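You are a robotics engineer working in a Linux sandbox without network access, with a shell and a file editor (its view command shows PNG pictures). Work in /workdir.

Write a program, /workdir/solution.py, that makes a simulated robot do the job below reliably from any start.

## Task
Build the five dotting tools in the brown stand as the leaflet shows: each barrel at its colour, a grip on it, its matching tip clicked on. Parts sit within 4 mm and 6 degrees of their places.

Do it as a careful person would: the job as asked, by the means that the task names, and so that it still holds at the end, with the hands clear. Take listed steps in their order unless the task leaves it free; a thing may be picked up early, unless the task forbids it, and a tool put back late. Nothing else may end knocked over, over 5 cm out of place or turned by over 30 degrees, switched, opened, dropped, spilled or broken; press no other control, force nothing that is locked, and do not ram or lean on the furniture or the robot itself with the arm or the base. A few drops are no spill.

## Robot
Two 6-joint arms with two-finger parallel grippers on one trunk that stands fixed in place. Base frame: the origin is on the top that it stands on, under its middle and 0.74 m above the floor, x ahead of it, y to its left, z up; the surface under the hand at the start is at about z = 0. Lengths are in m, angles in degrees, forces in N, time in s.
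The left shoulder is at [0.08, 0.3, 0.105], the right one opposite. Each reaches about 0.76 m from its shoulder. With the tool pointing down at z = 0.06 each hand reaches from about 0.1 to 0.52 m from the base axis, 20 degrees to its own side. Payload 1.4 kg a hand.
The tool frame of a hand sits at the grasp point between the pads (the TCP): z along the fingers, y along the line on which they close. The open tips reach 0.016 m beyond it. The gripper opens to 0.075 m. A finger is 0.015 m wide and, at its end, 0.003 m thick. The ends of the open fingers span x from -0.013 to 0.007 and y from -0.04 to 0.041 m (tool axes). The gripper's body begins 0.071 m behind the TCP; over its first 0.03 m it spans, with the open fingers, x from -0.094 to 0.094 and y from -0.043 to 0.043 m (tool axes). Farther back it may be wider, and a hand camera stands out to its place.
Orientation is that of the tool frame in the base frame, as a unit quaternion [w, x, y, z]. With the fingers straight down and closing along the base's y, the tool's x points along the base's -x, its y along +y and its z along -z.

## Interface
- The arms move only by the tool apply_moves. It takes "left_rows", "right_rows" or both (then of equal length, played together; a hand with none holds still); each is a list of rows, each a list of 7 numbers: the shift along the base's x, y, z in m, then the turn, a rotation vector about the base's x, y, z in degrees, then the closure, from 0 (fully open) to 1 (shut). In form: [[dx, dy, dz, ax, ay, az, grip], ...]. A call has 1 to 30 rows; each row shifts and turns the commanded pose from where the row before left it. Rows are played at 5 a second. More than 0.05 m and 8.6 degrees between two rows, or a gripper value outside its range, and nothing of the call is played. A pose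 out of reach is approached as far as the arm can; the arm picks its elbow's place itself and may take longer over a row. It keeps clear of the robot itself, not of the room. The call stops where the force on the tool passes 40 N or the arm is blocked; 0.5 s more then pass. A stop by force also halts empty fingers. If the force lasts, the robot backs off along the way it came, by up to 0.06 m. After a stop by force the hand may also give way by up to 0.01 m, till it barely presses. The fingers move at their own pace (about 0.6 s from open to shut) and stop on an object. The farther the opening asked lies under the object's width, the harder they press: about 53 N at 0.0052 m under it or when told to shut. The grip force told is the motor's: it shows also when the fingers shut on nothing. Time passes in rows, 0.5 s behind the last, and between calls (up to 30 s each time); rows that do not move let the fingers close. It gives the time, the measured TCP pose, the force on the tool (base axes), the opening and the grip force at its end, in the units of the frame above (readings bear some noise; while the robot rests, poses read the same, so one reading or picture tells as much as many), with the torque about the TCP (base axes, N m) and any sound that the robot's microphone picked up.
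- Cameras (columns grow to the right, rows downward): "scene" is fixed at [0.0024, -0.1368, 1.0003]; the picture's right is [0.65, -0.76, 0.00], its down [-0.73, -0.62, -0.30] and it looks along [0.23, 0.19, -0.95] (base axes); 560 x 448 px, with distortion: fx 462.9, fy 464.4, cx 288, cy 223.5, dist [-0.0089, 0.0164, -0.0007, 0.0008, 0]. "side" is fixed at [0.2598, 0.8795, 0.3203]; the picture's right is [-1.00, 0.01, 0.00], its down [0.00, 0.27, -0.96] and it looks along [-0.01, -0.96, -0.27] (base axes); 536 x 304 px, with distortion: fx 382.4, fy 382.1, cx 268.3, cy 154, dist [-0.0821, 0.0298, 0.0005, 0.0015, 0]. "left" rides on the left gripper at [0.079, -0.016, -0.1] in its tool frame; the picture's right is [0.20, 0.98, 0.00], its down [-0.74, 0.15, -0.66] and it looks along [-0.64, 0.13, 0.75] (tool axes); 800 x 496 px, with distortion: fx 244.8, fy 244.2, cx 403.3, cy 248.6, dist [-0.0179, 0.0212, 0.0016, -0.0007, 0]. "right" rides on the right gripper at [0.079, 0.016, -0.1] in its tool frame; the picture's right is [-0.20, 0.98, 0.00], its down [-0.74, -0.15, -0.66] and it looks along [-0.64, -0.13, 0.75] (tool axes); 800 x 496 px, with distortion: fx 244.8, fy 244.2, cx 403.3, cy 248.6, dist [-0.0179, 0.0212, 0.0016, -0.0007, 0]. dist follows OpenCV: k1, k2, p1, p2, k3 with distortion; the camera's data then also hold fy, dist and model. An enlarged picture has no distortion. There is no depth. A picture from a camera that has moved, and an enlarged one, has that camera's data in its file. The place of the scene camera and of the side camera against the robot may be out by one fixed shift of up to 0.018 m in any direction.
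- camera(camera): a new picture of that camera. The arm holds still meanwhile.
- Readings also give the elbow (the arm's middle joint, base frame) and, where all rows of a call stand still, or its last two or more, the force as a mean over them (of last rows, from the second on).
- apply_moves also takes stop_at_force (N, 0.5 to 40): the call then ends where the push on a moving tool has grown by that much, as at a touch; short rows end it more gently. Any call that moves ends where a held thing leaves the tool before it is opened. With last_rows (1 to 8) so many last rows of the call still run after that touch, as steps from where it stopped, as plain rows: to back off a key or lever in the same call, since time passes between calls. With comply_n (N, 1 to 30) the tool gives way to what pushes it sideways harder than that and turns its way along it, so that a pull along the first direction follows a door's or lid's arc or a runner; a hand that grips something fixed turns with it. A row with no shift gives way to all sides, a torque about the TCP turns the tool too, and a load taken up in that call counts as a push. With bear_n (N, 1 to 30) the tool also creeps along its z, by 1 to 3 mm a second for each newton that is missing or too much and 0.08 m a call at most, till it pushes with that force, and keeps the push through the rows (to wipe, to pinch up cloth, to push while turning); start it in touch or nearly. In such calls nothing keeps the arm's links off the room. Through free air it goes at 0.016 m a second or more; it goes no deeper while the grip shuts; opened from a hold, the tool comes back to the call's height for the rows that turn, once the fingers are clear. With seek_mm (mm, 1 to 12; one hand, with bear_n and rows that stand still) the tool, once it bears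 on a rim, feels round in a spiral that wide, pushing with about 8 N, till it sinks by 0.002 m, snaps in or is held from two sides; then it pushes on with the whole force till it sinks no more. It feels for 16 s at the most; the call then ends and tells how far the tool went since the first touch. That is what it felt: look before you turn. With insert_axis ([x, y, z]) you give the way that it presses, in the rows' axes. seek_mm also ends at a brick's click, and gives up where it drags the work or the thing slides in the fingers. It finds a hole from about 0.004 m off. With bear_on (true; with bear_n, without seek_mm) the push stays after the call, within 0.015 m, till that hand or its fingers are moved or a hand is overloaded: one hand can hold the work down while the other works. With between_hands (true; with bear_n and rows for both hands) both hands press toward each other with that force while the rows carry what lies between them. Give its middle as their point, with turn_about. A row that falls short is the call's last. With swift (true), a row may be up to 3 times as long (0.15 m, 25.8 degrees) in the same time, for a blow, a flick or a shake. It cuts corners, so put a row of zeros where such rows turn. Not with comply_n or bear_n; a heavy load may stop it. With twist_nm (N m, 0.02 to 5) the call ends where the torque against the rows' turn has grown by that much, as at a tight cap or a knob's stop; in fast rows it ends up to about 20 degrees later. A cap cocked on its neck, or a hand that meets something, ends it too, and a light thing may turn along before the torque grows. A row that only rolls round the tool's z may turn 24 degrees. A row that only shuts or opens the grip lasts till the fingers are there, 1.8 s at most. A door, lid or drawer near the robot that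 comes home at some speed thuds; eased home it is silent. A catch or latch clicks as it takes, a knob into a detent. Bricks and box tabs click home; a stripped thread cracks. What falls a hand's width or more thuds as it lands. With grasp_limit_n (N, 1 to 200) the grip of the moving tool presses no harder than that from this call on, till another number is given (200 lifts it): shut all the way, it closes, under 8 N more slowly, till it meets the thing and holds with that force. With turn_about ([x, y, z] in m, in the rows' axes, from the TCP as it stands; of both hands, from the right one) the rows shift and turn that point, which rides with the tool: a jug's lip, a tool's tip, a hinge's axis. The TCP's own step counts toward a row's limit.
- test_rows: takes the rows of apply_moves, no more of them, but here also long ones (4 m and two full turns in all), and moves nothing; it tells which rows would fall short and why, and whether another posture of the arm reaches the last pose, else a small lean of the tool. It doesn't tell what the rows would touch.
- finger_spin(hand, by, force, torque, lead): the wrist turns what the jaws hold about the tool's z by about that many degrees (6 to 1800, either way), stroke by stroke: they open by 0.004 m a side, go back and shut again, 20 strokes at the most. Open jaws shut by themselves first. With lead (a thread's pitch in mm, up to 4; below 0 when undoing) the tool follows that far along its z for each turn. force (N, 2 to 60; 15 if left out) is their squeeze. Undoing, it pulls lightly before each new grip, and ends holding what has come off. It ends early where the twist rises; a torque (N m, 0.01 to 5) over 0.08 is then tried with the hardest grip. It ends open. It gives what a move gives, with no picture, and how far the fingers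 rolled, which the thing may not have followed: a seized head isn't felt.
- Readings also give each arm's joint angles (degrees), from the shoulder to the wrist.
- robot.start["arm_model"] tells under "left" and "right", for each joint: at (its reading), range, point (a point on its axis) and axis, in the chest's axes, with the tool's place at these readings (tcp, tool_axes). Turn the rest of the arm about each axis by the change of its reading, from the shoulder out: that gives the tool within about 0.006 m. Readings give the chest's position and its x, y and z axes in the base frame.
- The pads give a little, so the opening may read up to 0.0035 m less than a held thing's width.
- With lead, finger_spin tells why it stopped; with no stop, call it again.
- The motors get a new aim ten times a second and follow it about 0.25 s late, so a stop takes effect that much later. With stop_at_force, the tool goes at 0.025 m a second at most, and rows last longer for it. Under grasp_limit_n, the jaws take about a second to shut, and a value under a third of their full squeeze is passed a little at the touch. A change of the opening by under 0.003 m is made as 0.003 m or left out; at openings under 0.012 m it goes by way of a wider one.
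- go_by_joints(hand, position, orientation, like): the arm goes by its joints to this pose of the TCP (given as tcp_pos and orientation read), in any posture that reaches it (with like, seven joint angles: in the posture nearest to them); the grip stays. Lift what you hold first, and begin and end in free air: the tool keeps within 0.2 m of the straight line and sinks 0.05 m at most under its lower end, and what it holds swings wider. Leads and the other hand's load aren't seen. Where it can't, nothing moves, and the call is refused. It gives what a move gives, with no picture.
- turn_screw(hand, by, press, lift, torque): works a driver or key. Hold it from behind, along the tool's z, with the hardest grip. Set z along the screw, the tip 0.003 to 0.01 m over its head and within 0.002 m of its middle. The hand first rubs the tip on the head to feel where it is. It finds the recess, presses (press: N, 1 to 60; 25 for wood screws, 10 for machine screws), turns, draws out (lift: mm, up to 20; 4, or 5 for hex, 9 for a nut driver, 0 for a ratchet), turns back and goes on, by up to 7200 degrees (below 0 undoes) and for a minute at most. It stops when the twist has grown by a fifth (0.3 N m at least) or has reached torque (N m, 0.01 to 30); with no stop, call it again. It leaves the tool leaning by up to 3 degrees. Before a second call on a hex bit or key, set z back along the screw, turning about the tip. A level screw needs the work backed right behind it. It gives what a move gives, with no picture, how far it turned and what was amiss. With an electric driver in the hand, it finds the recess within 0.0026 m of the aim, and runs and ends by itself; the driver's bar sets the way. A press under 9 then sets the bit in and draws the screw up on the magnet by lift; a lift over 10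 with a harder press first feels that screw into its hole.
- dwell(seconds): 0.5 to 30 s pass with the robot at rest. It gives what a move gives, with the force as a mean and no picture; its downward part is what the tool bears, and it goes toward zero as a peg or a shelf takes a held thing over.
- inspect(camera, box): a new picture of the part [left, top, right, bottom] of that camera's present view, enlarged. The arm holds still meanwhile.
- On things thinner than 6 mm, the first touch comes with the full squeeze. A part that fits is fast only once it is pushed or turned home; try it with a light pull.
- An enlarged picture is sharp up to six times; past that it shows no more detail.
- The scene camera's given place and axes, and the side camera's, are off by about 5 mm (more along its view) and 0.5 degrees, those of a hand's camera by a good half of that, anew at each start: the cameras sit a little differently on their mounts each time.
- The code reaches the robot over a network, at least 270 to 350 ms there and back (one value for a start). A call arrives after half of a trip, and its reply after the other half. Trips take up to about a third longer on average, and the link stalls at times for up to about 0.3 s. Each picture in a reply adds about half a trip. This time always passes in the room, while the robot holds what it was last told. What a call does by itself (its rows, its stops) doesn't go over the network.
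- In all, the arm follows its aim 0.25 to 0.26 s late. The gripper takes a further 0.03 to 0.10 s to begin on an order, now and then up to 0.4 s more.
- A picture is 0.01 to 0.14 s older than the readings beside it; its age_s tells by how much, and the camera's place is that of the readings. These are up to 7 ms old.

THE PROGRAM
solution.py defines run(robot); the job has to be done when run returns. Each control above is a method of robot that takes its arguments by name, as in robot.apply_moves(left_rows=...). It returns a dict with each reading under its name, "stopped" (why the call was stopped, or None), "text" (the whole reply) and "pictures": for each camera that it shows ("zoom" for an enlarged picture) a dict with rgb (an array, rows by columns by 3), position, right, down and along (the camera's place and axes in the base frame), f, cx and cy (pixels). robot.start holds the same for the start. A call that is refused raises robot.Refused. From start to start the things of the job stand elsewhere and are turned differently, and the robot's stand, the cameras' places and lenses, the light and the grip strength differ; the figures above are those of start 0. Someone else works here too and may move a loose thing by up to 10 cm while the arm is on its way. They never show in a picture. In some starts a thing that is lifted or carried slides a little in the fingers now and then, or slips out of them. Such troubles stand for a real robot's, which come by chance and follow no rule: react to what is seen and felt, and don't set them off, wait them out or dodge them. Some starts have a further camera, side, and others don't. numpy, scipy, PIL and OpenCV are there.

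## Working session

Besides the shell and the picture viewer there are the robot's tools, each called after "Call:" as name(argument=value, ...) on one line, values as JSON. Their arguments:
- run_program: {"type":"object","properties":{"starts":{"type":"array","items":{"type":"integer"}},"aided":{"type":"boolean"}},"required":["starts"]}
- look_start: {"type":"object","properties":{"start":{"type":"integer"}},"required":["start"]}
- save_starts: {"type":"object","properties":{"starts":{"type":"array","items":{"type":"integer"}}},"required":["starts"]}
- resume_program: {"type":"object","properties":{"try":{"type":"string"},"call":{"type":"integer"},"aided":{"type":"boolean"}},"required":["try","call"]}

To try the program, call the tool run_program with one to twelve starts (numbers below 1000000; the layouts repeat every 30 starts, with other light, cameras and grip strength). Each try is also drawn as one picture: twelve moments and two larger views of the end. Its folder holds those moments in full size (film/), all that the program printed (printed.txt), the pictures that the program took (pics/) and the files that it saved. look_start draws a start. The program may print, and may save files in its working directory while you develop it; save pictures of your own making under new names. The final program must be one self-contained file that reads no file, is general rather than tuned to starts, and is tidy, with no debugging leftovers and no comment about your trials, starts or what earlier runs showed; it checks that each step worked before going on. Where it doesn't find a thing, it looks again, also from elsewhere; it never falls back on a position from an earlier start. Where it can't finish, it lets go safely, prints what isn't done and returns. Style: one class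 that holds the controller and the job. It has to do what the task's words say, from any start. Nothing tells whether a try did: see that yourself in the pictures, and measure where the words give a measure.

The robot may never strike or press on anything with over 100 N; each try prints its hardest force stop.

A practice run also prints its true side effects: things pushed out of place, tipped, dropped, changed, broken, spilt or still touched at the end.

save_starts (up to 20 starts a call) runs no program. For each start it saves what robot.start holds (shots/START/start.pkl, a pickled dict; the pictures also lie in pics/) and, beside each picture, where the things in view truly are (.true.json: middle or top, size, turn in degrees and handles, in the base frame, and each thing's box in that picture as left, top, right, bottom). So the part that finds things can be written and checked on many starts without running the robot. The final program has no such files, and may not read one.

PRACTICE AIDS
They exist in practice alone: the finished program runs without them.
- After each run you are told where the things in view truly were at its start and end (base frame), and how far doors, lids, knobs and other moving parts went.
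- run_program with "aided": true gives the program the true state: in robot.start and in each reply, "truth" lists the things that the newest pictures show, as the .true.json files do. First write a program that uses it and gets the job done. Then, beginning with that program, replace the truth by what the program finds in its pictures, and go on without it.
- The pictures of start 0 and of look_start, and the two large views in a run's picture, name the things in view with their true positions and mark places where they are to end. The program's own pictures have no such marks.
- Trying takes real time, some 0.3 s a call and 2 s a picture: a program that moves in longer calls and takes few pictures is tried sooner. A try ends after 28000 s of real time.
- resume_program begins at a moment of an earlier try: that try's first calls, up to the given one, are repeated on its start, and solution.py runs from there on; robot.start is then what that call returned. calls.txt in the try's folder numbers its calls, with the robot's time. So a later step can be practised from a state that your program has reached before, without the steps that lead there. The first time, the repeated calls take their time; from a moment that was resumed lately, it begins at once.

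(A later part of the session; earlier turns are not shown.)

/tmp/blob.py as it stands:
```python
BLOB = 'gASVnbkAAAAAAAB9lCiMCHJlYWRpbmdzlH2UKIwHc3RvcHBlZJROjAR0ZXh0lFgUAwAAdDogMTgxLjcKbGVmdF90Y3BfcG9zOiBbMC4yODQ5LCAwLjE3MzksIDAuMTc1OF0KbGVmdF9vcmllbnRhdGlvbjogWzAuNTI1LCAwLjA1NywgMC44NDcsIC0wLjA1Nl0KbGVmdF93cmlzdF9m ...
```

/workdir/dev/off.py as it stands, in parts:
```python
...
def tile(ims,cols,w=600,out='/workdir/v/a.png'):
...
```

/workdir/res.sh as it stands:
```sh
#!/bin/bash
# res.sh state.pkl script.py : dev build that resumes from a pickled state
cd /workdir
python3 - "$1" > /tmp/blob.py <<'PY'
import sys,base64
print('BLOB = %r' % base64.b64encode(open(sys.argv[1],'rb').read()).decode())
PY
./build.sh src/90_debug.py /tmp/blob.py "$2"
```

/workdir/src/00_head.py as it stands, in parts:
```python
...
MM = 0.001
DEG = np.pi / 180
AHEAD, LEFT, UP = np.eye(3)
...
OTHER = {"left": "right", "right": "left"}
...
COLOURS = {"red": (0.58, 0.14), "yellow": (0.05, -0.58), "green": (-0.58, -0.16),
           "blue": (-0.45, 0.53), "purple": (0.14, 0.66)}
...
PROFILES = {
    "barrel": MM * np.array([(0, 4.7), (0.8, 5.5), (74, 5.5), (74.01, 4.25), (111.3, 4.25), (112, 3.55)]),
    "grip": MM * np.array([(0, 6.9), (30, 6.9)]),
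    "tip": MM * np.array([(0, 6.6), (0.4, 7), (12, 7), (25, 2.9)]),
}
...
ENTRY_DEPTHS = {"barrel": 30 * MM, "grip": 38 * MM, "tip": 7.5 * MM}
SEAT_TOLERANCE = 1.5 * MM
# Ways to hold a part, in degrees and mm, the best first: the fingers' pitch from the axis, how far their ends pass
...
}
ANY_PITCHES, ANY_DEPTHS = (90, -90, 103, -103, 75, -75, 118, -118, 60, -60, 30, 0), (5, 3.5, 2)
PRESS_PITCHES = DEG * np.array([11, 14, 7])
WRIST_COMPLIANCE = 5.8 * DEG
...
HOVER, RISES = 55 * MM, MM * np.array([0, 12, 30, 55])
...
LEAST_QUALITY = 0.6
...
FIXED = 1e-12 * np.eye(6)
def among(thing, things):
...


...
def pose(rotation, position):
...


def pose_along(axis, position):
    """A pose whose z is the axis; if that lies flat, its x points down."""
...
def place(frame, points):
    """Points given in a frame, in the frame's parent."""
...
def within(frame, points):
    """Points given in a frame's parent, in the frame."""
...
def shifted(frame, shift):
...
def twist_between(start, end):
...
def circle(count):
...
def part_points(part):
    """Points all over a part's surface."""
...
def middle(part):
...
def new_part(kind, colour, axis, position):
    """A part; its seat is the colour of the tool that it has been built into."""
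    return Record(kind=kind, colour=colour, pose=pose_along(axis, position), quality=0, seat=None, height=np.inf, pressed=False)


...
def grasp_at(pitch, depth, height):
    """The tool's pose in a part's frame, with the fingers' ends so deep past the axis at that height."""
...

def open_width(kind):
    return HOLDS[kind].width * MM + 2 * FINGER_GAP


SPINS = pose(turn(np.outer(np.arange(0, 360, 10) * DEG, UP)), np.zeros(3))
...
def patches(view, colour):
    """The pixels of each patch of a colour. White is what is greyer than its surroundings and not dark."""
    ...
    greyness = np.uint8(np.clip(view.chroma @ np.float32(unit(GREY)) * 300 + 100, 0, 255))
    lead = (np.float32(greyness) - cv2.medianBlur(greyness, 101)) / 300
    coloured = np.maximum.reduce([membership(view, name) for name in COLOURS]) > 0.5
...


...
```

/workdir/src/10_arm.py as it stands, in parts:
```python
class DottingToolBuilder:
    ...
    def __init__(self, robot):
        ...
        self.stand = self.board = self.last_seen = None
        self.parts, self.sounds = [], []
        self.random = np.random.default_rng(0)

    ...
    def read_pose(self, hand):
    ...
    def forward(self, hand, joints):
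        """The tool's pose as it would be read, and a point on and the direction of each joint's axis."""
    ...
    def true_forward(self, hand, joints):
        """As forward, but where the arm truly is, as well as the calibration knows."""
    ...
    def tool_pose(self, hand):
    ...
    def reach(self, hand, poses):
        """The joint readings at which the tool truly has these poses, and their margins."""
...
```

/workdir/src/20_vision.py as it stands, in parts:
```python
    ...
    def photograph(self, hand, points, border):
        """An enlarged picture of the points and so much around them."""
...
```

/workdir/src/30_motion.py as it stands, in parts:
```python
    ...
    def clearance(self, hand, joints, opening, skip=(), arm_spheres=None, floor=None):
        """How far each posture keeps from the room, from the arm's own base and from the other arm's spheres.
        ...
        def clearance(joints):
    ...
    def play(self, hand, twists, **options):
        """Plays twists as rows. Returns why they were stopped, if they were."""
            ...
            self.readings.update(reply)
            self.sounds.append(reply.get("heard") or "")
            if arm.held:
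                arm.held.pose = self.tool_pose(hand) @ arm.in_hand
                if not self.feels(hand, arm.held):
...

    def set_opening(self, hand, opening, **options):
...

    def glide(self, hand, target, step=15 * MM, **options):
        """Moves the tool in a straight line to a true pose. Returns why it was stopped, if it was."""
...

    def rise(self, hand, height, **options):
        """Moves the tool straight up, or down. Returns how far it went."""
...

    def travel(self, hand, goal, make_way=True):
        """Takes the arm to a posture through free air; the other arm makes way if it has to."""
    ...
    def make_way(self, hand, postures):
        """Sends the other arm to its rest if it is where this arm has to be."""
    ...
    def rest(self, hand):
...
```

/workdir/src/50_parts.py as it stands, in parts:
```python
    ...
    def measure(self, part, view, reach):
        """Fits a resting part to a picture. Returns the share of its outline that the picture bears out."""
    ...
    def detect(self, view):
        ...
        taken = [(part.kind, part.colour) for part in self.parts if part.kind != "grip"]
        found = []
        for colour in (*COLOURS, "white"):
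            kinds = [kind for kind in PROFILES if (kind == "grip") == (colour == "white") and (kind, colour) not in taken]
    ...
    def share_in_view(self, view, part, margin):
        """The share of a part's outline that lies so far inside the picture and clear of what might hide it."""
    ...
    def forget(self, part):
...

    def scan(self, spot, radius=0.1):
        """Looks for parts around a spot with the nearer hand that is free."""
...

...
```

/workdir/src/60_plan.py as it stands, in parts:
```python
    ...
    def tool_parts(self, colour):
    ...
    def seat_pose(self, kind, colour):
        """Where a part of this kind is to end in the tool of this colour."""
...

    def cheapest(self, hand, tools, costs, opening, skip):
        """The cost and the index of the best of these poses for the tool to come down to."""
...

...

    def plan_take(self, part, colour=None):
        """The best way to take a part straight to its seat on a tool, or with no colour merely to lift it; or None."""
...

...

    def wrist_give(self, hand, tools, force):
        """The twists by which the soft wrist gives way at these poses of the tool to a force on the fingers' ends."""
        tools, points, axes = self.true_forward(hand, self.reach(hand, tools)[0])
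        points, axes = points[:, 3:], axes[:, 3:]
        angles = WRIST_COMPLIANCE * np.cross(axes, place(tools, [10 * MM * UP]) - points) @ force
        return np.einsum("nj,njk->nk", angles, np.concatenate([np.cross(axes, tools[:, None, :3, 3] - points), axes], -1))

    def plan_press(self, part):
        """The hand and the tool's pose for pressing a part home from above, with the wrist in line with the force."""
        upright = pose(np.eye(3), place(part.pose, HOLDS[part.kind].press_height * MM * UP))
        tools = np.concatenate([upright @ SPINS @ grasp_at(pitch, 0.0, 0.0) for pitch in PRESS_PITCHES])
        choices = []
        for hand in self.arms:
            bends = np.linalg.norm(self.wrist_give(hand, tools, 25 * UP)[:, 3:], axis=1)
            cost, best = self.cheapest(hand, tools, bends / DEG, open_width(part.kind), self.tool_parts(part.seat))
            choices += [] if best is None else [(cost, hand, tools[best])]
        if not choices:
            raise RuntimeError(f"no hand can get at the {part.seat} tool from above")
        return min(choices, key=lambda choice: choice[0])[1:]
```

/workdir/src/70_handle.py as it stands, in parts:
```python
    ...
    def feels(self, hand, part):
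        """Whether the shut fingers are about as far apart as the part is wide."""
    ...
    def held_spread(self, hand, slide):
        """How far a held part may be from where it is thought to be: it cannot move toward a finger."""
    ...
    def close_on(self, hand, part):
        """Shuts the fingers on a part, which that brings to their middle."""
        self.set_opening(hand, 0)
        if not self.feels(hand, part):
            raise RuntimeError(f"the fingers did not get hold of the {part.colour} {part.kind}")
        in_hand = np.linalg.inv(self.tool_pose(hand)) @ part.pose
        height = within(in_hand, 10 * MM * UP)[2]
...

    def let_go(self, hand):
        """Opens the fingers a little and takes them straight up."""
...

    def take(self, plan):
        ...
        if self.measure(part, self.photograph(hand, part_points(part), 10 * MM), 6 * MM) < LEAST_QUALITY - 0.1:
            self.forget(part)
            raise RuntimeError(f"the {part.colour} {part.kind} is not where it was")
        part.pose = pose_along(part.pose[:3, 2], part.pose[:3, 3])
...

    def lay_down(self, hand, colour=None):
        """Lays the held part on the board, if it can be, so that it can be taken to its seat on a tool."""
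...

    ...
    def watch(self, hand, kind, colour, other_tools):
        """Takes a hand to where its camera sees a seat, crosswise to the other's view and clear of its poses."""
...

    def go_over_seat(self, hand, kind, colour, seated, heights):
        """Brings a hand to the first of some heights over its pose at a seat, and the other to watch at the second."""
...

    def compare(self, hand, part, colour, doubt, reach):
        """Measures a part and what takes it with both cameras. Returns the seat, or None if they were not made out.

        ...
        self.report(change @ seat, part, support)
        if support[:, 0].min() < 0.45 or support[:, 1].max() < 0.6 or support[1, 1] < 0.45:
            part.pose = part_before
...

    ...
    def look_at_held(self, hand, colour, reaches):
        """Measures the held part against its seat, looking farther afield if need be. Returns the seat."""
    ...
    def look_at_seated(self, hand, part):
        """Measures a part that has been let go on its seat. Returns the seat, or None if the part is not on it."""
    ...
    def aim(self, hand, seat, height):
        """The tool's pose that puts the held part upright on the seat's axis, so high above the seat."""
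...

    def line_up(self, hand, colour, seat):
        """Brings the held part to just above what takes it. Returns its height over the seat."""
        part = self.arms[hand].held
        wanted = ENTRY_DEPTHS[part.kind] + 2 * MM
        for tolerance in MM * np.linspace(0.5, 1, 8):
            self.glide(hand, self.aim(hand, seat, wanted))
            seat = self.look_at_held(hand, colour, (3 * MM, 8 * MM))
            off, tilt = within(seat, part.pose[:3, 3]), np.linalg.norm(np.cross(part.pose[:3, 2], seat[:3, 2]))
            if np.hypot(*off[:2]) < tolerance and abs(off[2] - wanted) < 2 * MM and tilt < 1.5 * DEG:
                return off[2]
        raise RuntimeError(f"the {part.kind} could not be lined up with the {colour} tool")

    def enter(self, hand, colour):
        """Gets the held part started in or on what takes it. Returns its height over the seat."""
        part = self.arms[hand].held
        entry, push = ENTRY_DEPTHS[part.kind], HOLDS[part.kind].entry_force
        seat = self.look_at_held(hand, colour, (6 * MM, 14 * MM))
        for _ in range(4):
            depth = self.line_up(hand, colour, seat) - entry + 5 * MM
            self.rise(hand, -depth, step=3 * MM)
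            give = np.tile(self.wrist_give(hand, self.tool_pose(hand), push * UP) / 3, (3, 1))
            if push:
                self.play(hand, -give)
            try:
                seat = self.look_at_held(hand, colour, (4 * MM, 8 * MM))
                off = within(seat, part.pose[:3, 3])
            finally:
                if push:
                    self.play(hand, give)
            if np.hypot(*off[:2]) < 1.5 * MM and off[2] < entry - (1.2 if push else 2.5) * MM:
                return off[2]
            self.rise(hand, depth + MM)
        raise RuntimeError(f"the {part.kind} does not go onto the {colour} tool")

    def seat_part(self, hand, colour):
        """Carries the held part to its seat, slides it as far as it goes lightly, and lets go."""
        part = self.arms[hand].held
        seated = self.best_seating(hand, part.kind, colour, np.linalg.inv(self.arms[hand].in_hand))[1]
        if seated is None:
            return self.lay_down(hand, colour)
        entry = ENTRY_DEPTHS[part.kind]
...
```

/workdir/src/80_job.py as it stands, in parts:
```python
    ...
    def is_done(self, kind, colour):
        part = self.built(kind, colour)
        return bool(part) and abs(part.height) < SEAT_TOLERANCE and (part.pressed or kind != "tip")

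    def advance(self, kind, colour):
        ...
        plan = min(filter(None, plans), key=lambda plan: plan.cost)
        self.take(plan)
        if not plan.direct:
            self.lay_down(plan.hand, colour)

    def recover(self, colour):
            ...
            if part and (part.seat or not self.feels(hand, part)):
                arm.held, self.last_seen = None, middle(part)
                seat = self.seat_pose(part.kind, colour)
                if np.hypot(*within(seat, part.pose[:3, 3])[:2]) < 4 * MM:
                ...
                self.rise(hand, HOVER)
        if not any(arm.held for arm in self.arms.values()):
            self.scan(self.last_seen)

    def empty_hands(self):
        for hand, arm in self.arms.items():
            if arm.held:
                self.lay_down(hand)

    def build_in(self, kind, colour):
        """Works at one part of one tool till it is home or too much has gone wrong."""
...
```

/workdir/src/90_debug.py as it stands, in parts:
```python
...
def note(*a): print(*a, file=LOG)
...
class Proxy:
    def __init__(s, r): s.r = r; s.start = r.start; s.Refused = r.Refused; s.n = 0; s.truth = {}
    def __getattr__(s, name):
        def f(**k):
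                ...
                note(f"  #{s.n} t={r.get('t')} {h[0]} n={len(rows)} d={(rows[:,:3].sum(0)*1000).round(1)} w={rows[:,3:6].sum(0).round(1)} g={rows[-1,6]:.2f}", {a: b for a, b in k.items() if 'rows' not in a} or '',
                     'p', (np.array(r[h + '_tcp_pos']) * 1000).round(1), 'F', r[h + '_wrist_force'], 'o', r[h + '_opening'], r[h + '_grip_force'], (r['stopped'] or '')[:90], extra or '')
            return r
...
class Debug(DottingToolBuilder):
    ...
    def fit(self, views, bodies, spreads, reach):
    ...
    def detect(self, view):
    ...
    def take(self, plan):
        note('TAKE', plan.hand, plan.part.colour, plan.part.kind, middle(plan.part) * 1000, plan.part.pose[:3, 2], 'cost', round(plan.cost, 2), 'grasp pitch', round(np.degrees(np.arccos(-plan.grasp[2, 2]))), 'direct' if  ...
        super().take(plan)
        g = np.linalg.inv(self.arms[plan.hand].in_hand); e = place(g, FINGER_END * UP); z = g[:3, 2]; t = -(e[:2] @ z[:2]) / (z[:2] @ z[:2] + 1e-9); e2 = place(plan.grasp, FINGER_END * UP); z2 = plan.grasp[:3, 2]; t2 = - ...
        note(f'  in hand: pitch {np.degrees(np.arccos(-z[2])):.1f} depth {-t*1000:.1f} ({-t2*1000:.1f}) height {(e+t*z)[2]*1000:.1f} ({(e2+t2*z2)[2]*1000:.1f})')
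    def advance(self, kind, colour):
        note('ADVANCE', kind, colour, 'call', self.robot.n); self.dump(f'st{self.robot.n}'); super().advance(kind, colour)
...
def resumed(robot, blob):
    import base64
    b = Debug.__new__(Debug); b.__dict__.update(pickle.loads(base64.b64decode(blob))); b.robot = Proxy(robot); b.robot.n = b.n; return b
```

View /workdir/v/a.png

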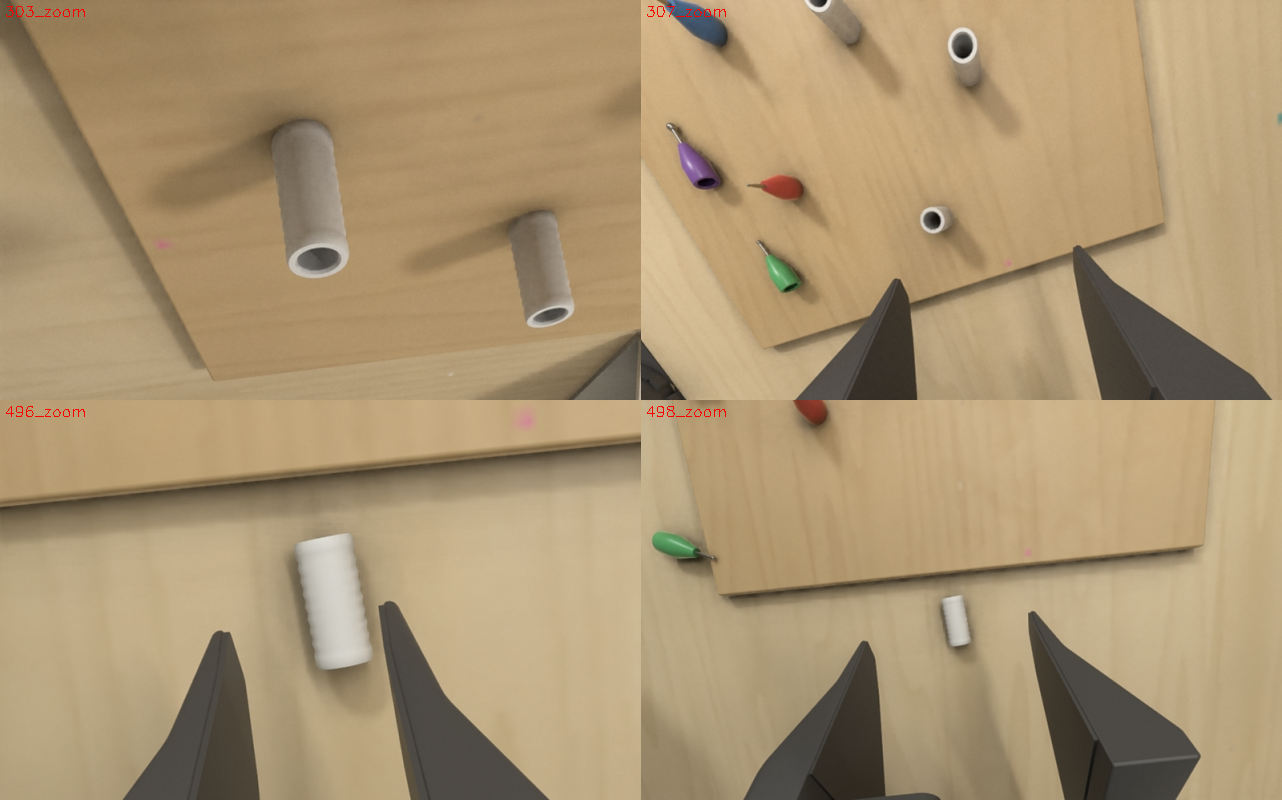

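```bash
cd /workdir && cp -r src /tmp/src_bak2 && python3 - <<'EOF'
def sub(p, a, b):
    s=open(p).read(); assert a in s, (p, a); open(p,'w').write(s.replace(a,b))
def cut(p, a, b, new):
    s=open(p).read(); i=s.index(a); j=s.index(b,i) if b else len(s); open(p,'w').write(s[:i]+new+s[j:])
H='src/00_head.py'
cut(H,'SEAT_TOLERANCE','ANY_PITCHES','''# How far a part may be off its seat's axis to be lowered, and how far it may end over its seat.
ENTRY_TOLERANCES = {"barrel": 1.1 * MM, "grip": 0.7 * MM, "tip": 0.6 * MM}
SEAT_TOLERANCE = 2.5 * MM
# Ways to hold a part, in degrees and mm, the best first: the fingers' pitch from the axis, how far their ends pass
# it and at what height; the part's width there, the least height of a finger on it, the heights for merely moving
# it, the height for pressing it home from above, and the most force for that in N.
HOLDS = {
    "barrel": Record(pitches=(68, 73, 63, 78, 58, 85, 40), depths=(7, 5, 3.5), heights=(87, 92), width=8.5, lowest=75,
                     any_heights=(87, 55, 25), press_height=98, force=8),
    "grip": Record(pitches=(30, 20, 40, 10, 50, 0, 60, 70, 80, 90), depths=(8, 5, 3.5), heights=(20, 23), width=14,
                   lowest=8, any_heights=(15, 8, 22), press_height=14, force=8),
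    "tip": Record(pitches=(72, 77, 67, 82, 62, 87, 52, 92, 40, 25), depths=(5, 4, 3), heights=(10.5, 12), width=14,
                  lowest=2.3, any_heights=(8, 11, 4), press_height=5, force=33),
}
''')
sub(H,'PRESS_PITCHES = DEG * np.array([11, 14, 7])','PRESS_PITCHES = DEG * np.array([11, 14, 8, 18])\nTIP_START_FORCE = 4')
sub(H,'pressed=False','clicked=False')
sub(H,'''cv2.medianBlur(greyness, 101)) / 300''','''cv2.medianBlur(greyness, 2 * int(np.clip(view.focal / 8, 50, 125)) + 1)) / 300''')
sub(H,'''def open_width(kind):''','''def way_down(tools):
    """The tool's poses on its way straight down to these, from the last to the first."""
    return np.array([shifted(tools, rise * UP) for rise in RISES])


def open_width(kind):''')
sub('src/10_arm.py','self.parts, self.sounds = [], []','self.parts = []')
M='src/30_motion.py'
sub(M,'''            self.sounds.append(reply.get("heard") or "")
            if arm.held:
''','''            if arm.held:
                arm.held.clicked |= any(sound in (reply.get("heard") or "") for sound in ("snap", "click"))
''')
cut(M,'    def glide(self','    def rise(self','''    def twist_to(self, hand, target):
        """The twist that takes the tool to a true pose."""
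        return twist_between(self.read_pose(hand), self.forward(hand, self.reach(hand, target)[0])[0][0])

    def move_by(self, hand, twist, step=15 * MM, **options):
        count = int(1 + max(np.linalg.norm(twist[:3]) / step, np.linalg.norm(twist[3:]) / (4 * DEG)))
        return self.play(hand, np.tile(twist / count, (count, 1)), **options)

    def glide(self, hand, target, **options):
        """Moves the tool in a straight line to a true pose. Returns why it was stopped, if it was."""
        return self.move_by(hand, self.twist_to(hand, target), **options)

''')
P='src/50_parts.py'
sub(P,'''        found = []
        for colour in (*COLOURS, "white"):''','''        found = [Record(**vars(part)) for part in known if self.share_in_view(view, part, 0) > 0.7]
        for colour in (*COLOURS, "white"):''')
L='src/60_plan.py'
cut(L,'    def cheapest(self','    def plan_take(self','''    def cheapest(self, hand, ways, costs, opening, skip, slack=0):
        """The cost and the index of the best of the tool's ways (columns), each given from its end backward.

        With slack, a way that was chosen before still passes when it has become a little tighter.
        """
        joints, margins = self.reach(hand, ways)
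        joints, margins = joints.reshape(len(ways), -1, 6), margins.reshape(len(ways), -1).min(0)
        bends = (joints[0] - self.arms[hand].at)[:, 4:] ** 2 @ (0.5, 0.1)
        reachable = margins > (3 - 2 * slack) * DEG
        costs = costs + bends + np.where(reachable, np.maximum(1.2 - margins / (12 * DEG), 0) ** 2, np.inf)
        best = np.inf, None
        for batch in np.array_split(np.argsort(costs), 1 + len(costs) // 6):
            if len(batch) and costs[batch[0]] < best[0]:
                clear = self.clearance(hand, joints[:, batch].reshape(-1, 6), opening, skip)
                clear = clear.reshape(len(ways), -1).min(0) / MM
                totals = costs[batch] + np.where(clear > -1.5 * slack, np.maximum(1 - clear / 2, 0) ** 2, np.inf)
                best = min(best, (totals.min(), batch[totals.argmin()]), key=lambda choice: choice[0])
        return best

    def best_take(self, hand, part, grasp, near=None):
        """The cost of taking a resting part with a grasp, the part's frame, and the grasp spun about its axis."""
        origin, axis = part.pose[:3, 3], part.pose[:3, 2]
        frames = [pose_along(axis, origin)]
        if part.kind == "grip":
            frames.append(pose_along(-axis, origin + PROFILES["grip"][-1, 0] * axis))
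        options = [(frame, spun) for frame in frames for spun in SPINS @ grasp
                   if abs((frame @ spun)[2, 1]) < 0.55 and (frame @ spun)[2, 2] < -0.4]
        if not options:
            return np.inf, None
        tools = np.array([frame @ spun for frame, spun in options])
        costs = 4 * abs(tools[:, 2, 1])
        if near is not None:
            costs += 2 * np.linalg.norm(twist_between(near, tools)[:, 3:], axis=1)
        cost, best = self.cheapest(hand, way_down(tools), costs, open_width(part.kind), [part], near is not None)
        return cost, None if best is None else options[best]

    def best_seating(self, hand, kind, colour, grasp, slack=0):
        """The cost of seating a part that is held with this grasp, and the tool's pose then."""
        tools = self.seat_pose(kind, colour) @ SPINS @ grasp
        cost, best = self.cheapest(hand, way_down(tools), 0, open_width(kind), self.tool_parts(colour), slack)
        return cost, None if best is None else tools[best]

''')
cut(L,'    def wrist_give(self',None,'''    def wrist_give(self, hand, tools, force):
        """The twists by which the soft wrist gives way at these poses of the tool to a force on the fingers' ends."""
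        tools, points, axes = self.true_forward(hand, self.reach(hand, tools)[0])
        points, axes = points[:, 3:], axes[:, 3:]
        angles = WRIST_COMPLIANCE * np.cross(axes, place(tools, [10 * MM * UP]) - points) @ force
        motions = np.concatenate([np.cross(axes, tools[:, None, :3, 3] - points), axes], -1)
        return np.einsum("nj,njk->nk", angles, motions)

    def plan_press(self, part):
        """The hand and its way, from the end backward, to a hold from above with the wrist in line with the push."""
        upright = pose(np.eye(3), place(part.pose, HOLDS[part.kind].press_height * MM * UP))
        ways = np.array([np.concatenate([upright @ SPINS @ grasp_at(pitch + 20 * DEG * out, -25 * MM * out, 30 * MM * out)
                                         for pitch in PRESS_PITCHES]) for out in (0, 0.3, 0.65, 1)])
        choices = []
        for hand in self.arms:
            bends = np.linalg.norm(self.wrist_give(hand, ways[0], 10 * UP)[:, 3:], axis=1)
            cost, best = self.cheapest(hand, ways, bends / DEG, open_width(part.kind), self.tool_parts(part.seat))
            choices += [] if best is None else [(cost, hand, ways[:, best])]
        if not choices:
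            raise RuntimeError(f"no hand can get at the {part.seat} tool from above")
        return min(choices, key=lambda choice: choice[0])[1:]
''')
D='src/70_handle.py'
cut(D,'    def let_go(self','    def lay_down(self','''    def let_go(self, hand, away=None):
        """Opens the fingers a little and takes them to a pose, or straight up."""
        part, self.arms[hand].held = self.arms[hand].held, None
        self.set_opening(hand, open_width(part.kind))
        self.glide(hand, shifted(self.tool_pose(hand), HOVER * UP) if away is None else away)

    def take(self, plan):
        """Picks a part up, looking at it and its neighbours on the way down and at it in the fingers.

        Returns False, with the hand still empty, if the part turns out not to lie as the plan has it.
        """
        hand, part, arm = plan.hand, plan.part, self.arms[plan.hand]
        self.set_opening(hand, open_width(part.kind))
        hover = shifted(np.matmul(*self.best_take(hand, part, plan.grasp)[1]), HOVER * UP)
        self.travel(hand, self.reach(hand, hover)[0][0])
        self.last_seen = middle(part)
        self.detect(self.photograph(hand, part_points(part), 30 * MM))
        if not among(part, self.parts):
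            self.scan(self.last_seen)
            return False
        take = self.best_take(hand, part, plan.grasp, hover)[1]
        if not take or np.linalg.norm(middle(part) - self.last_seen) > 20 * MM:
            return False
        part.pose, grasp = take
        change = twist_between(hover, shifted(part.pose @ grasp, HOVER * UP))
        if np.linalg.norm(change * (1, 1, 0, 0.03, 0.03, 0.03)) > 7 * MM:
            self.glide(hand, shifted(part.pose @ grasp, HOVER * UP))
        self.glide(hand, shifted(part.pose @ grasp, 20 * MM * UP), stop_at_force=15)
        if self.measure(part, self.photograph(hand, part_points(part), 10 * MM), 6 * MM) < LEAST_QUALITY - 0.1:
            self.lose(part)
            raise RuntimeError(f"the {part.colour} {part.kind} is not where it was")
        part.pose = pose_along(part.pose[:3, 2], part.pose[:3, 3])
        for _ in range(2):
            self.glide(hand, part.pose @ grasp, step=8 * MM, stop_at_force=12)
            if np.linalg.norm((self.tool_pose(hand) - part.pose @ grasp)[:3, 3]) < 1.2 * MM:
                break
        self.close_on(hand, part)
        self.rise(hand, HOVER)
        view = self.photograph(hand, part_points(part), 10 * MM)
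        view.spread = FIXED
        self.fit([view], [part], [self.held_spread(hand, 2 * MM)], 6 * MM)
        arm.in_hand = np.linalg.inv(self.tool_pose(hand)) @ part.pose
        return True

''')
sub(D,'''        if not self.feels(hand, part):
            raise RuntimeError(f"the fingers''','''        if not self.feels(hand, part):
            self.lose(part)
            raise RuntimeError(f"the fingers''')
cut(D,'    def go_over_seat(self','    def compare(self','''    def go_to_seat(self, hand, kind, colour, way):
        """Brings a hand to the beginning of its way to a seat, given from the end backward, and the other to watch."""
        self.make_way(hand, self.reach(hand, way)[0])
        self.travel(hand, self.reach(hand, way[-1])[0][0])
        self.watch(OTHER[hand], kind, colour, way)

''')
sub(D,'''if support[:, 0].min() < 0.45 or support[:, 1].max() < 0.6 or support[1, 1] < 0.45:''','''if support[0, 0] < 0.2 or support[1].min() < 0.35 or support.max(0).min() < 0.6:''')
cut(D,'    def line_up(self',None,'''    def line_up(self, hand, colour, seat):
        """Brings the held part to just above what takes it. Returns its height over the seat."""
        part = self.arms[hand].held
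        wanted = ENTRY_DEPTHS[part.kind] + 2 * MM
        for leeway in np.linspace(1, 2, 8):
            self.glide(hand, self.aim(hand, seat, wanted))
            seat = self.look_at_held(hand, colour, (3 * MM, 8 * MM))
            off, tilt = within(seat, part.pose[:3, 3]), np.linalg.norm(np.cross(part.pose[:3, 2], seat[:3, 2]))
            if max(np.hypot(*off[:2]) / ENTRY_TOLERANCES[part.kind], abs(off[2] - wanted) / (2 * MM), tilt / DEG) < leeway:
                return off[2]
        raise RuntimeError(f"the {part.kind} could not be lined up with the {colour} tool")

    def feel_in(self, hand, colour):
        """Rubs the held part, which bears lightly on its rim, in circles till it is in. Returns its height, or None."""
        part = self.arms[hand].held
        inside = ENTRY_DEPTHS[part.kind] - (1.2 if part.kind == "tip" else 3) * MM
        for radius in (0, 1.5 * MM, 3 * MM):
            if radius:
                loop = np.vstack([0 * UP, radius * circle(8), radius * AHEAD, 0 * UP])
                self.play(hand, np.pad(np.diff(loop, axis=0), ((0, 0), (0, 3))))
            off = within(self.look_at_held(hand, colour, (4 * MM, 8 * MM)), part.pose[:3, 3])
            if np.hypot(*off[:2]) < 2.5 * MM and off[2] < inside:
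                return off[2]
        return None

    def enter(self, hand, colour):
        """Gets the held part started in or on what takes it. Returns its height over the seat.

        A tip needs a push for that, and then sticks: in doubt it is let go, as lifting it would draw the barrel out.
        """
        part = self.arms[hand].held
        for _ in range(3):
            height = self.line_up(hand, colour, self.look_at_held(hand, colour, (6 * MM, 14 * MM)))
            depth = height - ENTRY_DEPTHS[part.kind] + 5 * MM
            self.rise(hand, -depth, step=3 * MM)
            if part.kind == "tip":
                part.seat, give = colour, self.wrist_give(hand, self.tool_pose(hand), TIP_START_FORCE * UP)[0]
                self.move_by(hand, -give, step=8 * MM)
                try:
                    height = self.feel_in(hand, colour)
                finally:
                    self.move_by(hand, give, step=8 * MM)
            else:
                height = self.feel_in(hand, colour)
            if height is not None:
                part.seat = colour
                return height
            part.seat = None
            self.rise(hand, depth + 5 * MM)
        raise RuntimeError(f"the {part.kind} does not go onto the {colour} tool")

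    def seat_part(self, hand, colour):
        """Carries the held part to its seat, slides it as far as it goes lightly, and lets go."""
        part = self.arms[hand].held
        seated = self.best_seating(hand, part.kind, colour, np.linalg.inv(self.arms[hand].in_hand), slack=1)[1]
        if seated is None:
            return self.lay_down(hand, colour)
        entry = ENTRY_DEPTHS[part.kind]
        over = [shifted(seated, (entry + more) * UP) for more in (2 * MM, 18 * MM)]
        self.go_to_seat(hand, part.kind, colour, np.array([over[0], *way_down(seated), over[1]]))
        height = self.enter(hand, colour)
        for _ in range(0 if part.kind == "tip" else 5):
            depth = min(height, 14 * MM)
            went = -self.rise(hand, -depth, step=5 * MM, stop_at_force=10)
            height -= went
            if height < 2 * MM or went < depth / 2:
                break
        self.let_go(hand)
        self.check(hand, part)

    def check(self, hand, part):
        if self.look_at_seated(hand, part) is None:
            self.lose(part)
            raise RuntimeError(f"the {part.kind} is not on the {part.seat} tool")

    def press(self, hand, seat):
        """Pushes the held part down in steps that keep it upright, till it clicks or the force is full; eases off."""
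        part = self.arms[hand].held
        height = within(seat, part.pose[:3, 3])[2]
        self.glide(hand, self.aim(hand, seat, height), step=3 * MM)
        strain = np.r_[height * UP, 0, 0, 0]
        for _ in range(25):
            twist = self.twist_to(hand, self.aim(hand, seat, within(seat, part.pose[:3, 3])[2] - 3.5 * MM))
            stopped = self.move_by(hand, twist, step=3 * MM)
            strain += twist
            if stopped or part.clicked or self.readings[hand + "_wrist_force"][2] > HOLDS[part.kind].force:
                break
        if not stopped:
            self.move_by(hand, -strain, step=8 * MM)

    def press_home(self, part):
        """Takes a part that is not yet home on its seat from above, and presses it down."""
        hand, way = self.plan_press(part)
        expected = place(part.pose, HOLDS[part.kind].press_height * MM * UP)
        self.set_opening(hand, open_width(part.kind))
        self.go_to_seat(hand, part.kind, part.seat, way)
        self.check(hand, part)
        if self.is_done(part.kind, part.seat):
            return
        way = shifted(way, place(part.pose, HOLDS[part.kind].press_height * MM * UP) - expected)
        self.glide(hand, way[1])
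        self.glide(hand, way[0], step=5 * MM)
        self.close_on(hand, part)
        self.press(hand, self.look_at_held(hand, part.seat, (4 * MM, 8 * MM)))
        self.let_go(hand, way[-1])
        self.check(hand, part)
''')
sub(P,'''    def scan(self''','''    def lose(self, part):
        """Gives up what is known of a part, except where to look for it."""
        self.forget(part)
        self.last_seen, self.missing = middle(part), True

    def scan(self''')
sub('src/10_arm.py','self.parts = []','self.parts, self.missing = [], False')
J='src/80_job.py'
sub(J,'''abs(part.height) < SEAT_TOLERANCE and (part.pressed or kind != "tip")''','''part.height < SEAT_TOLERANCE and (part.clicked or kind != "tip")''')
sub(J,'''        self.take(plan)
        if not plan.direct:''','''        if self.take(plan) and not plan.direct:''')
sub(J,'''                arm.held, self.last_seen = None, middle(part)
''','''                arm.held = None
''')
sub(J,'''                    self.forget(part)
''','''                    self.lose(part)
''')
sub(J,'''        if not any(arm.held for arm in self.arms.values()):
            self.scan(self.last_seen)
''','''        if self.missing:
            self.missing = False
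            self.scan(self.last_seen)
''')
G='src/90_debug.py'
sub(G,'''        super().take(plan)
''','''        if not super().take(plan): note('  REPLAN'); return False
''')
sub(G,'''({(e2+t2*z2)[2]*1000:.1f})')
''','''({(e2+t2*z2)[2]*1000:.1f})'); return True
''')
sub(G,"""'p', (np.array(r[h + '_tcp_pos']) * 1000).round(1),""","""'p', (np.array(r[h + '_tcp_pos']) * 1000).round(1), 'dr', s.dr(h, r),""")
sub(G,'''    def __getattr__(s, name):''','''    def dr(s, h, r):
        q = np.roll(r[h + '_orientation'], -1); R = Rotation.from_quat(q); last = s.__dict__.get('R' + h, R); s.__dict__['R' + h] = R
        return np.degrees((R * last.inv()).as_rotvec()).round(1)
    def __getattr__(s, name):''')
sub(G,'''    b = Debug.__new__(Debug); b.__dict__.update(pickle.loads(base64.b64decode(blob))); b.robot = Proxy(robot); b.robot.n = b.n; return b
''','''    b = Debug.__new__(Debug); b.missing = False; b.__dict__.update(pickle.loads(base64.b64decode(blob))); b.robot = Proxy(robot); b.robot.n = b.n
    for p in b.parts: p.__dict__.setdefault('clicked', getattr(p, 'pressed', False))
    return b
def verdict(b):
    """Logs the truth (aided runs only)."""
    things = {}
    for cam in ('scene', 'left', 'right'):
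        t = b.robot.camera(camera=cam).get('truth') or []
        t = t['things'] if isinstance(t, dict) else t
        for x in t: things[(x['name'], tuple(x['centre']))] = x
    for x in sorted(things.values(), key=lambda x: (-round(x['centre'][1] / 0.02), x['centre'][2])):
        note('TRUE', x['name'], x['centre'], 'tilt', x.get('tilt'), 'z', x.get('foot_top_z'))
''')
EOF
cat > dev/q2.py <<'EOF'
def run(robot):
    b = resumed(robot, BLOB)
    try:
        b.build_in('tip', 'blue')
        b.build_in('tip', 'purple')
        b.rest('left'); b.rest('right')
        verdict(b)
    except Exception: note(traceback.format_exc()); print(traceback.format_exc())
EOF
./res.sh runs/017_start0/st684.pkl dev/q2.py
```

```text
1742 solution.py
```

Call:
resume_program(try="017_start0", call=684, aided=true)

```text
start 0: the program ran to its end; ended at 1082 s after 77 calls; force stops 0; side effects: none; picture: runs/018_start0/film.png
truly, at the start (base frame, m): red tool barrel middle [0.319, 0.323, 0.024], turned 90.0 degrees; white ribbed grip middle [0.376, -0.131, 0.024], turned -54.0 degrees; yellow tool barrel middle [0.319, 0.407, 0.024], turned 90.0 degrees; white ribbed grip middle [0.348, -0.163, 0.024], turned -90.0 degrees; green tool barrel middle [0.319, 0.239, 0.024], turned 90.0 degrees; white ribbed grip middle [0.368, -0.214, 0.024], turned 72.0 degrees; blue tool barrel middle [0.319, 0.365, 0.024], turned 90.0 degrees; white ribbed grip middle [0.348, -0.247, 0.024], turned -90.0 degrees; purple tool barrel middle [0.319, 0.281, 0.024], turned 90.0 degrees; white ribbed grip middle [0.37, -0.358, 0.007], turned 13.0 degrees; red ball tip middle [0.234, -0.264, 0.014], turned -106.0 degrees; yellow ball tip middle [0.222, -0.13, 0.014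], turned -55.0 degrees; green ball tip middle [0.235, -0.33, 0.014], turned 75.0 degrees; blue ball tip middle [0.185, -0.137, 0.005], turned 147.0 degrees; purple ball tip middle [0.232, -0.186, 0.015], turned -85.0 degrees; tool work board middle [0.348, 0.059, 0.012], turned -90.0 degrees
truly, at the end (base frame, m): red tool barrel middle [0.317, 0.15, 0.075], turned 89.0 degrees; white ribbed grip middle [0.317, 0.104, 0.108], turned -25.0 degrees; yellow tool barrel middle [0.317, 0.104, 0.075], turned 67.0 degrees; white ribbed grip middle [0.316, 0.058, 0.108], turned -58.0 degrees; green tool barrel middle [0.316, 0.058, 0.075], turned 48.0 degrees; white ribbed grip middle [0.316, 0.012, 0.108], turned 89.0 degrees; blue tool barrel middle [0.316, 0.012, 0.075], turned 39.0 degrees; white ribbed grip middle [0.317, 0.15, 0.108], turned -42.0 degrees; purple tool barrel middle [0.315, -0.034, 0.075], turned 39.0 degrees; white ribbed grip middle [0.315, -0.034, 0.108], turned 156.0 degrees; red ball tip middle [0.317, 0.15, 0.142], turned -98.0 degrees; yellow ball tip middle [0.316, 0.104, 0.142], turned -109.0 degrees; green ball tip middle [0.316, 0.058, 0.143], turned -143.0 degrees; blue ball tip middle [0.315, 0.013, 0.143], turned 162.0 degrees; purple ball tip middle [0.316, -0.034, 0.143], turned -119.0 degrees; brown tool stand middle [0.31, 0.058, 0.029], turned -91.0 degrees
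```

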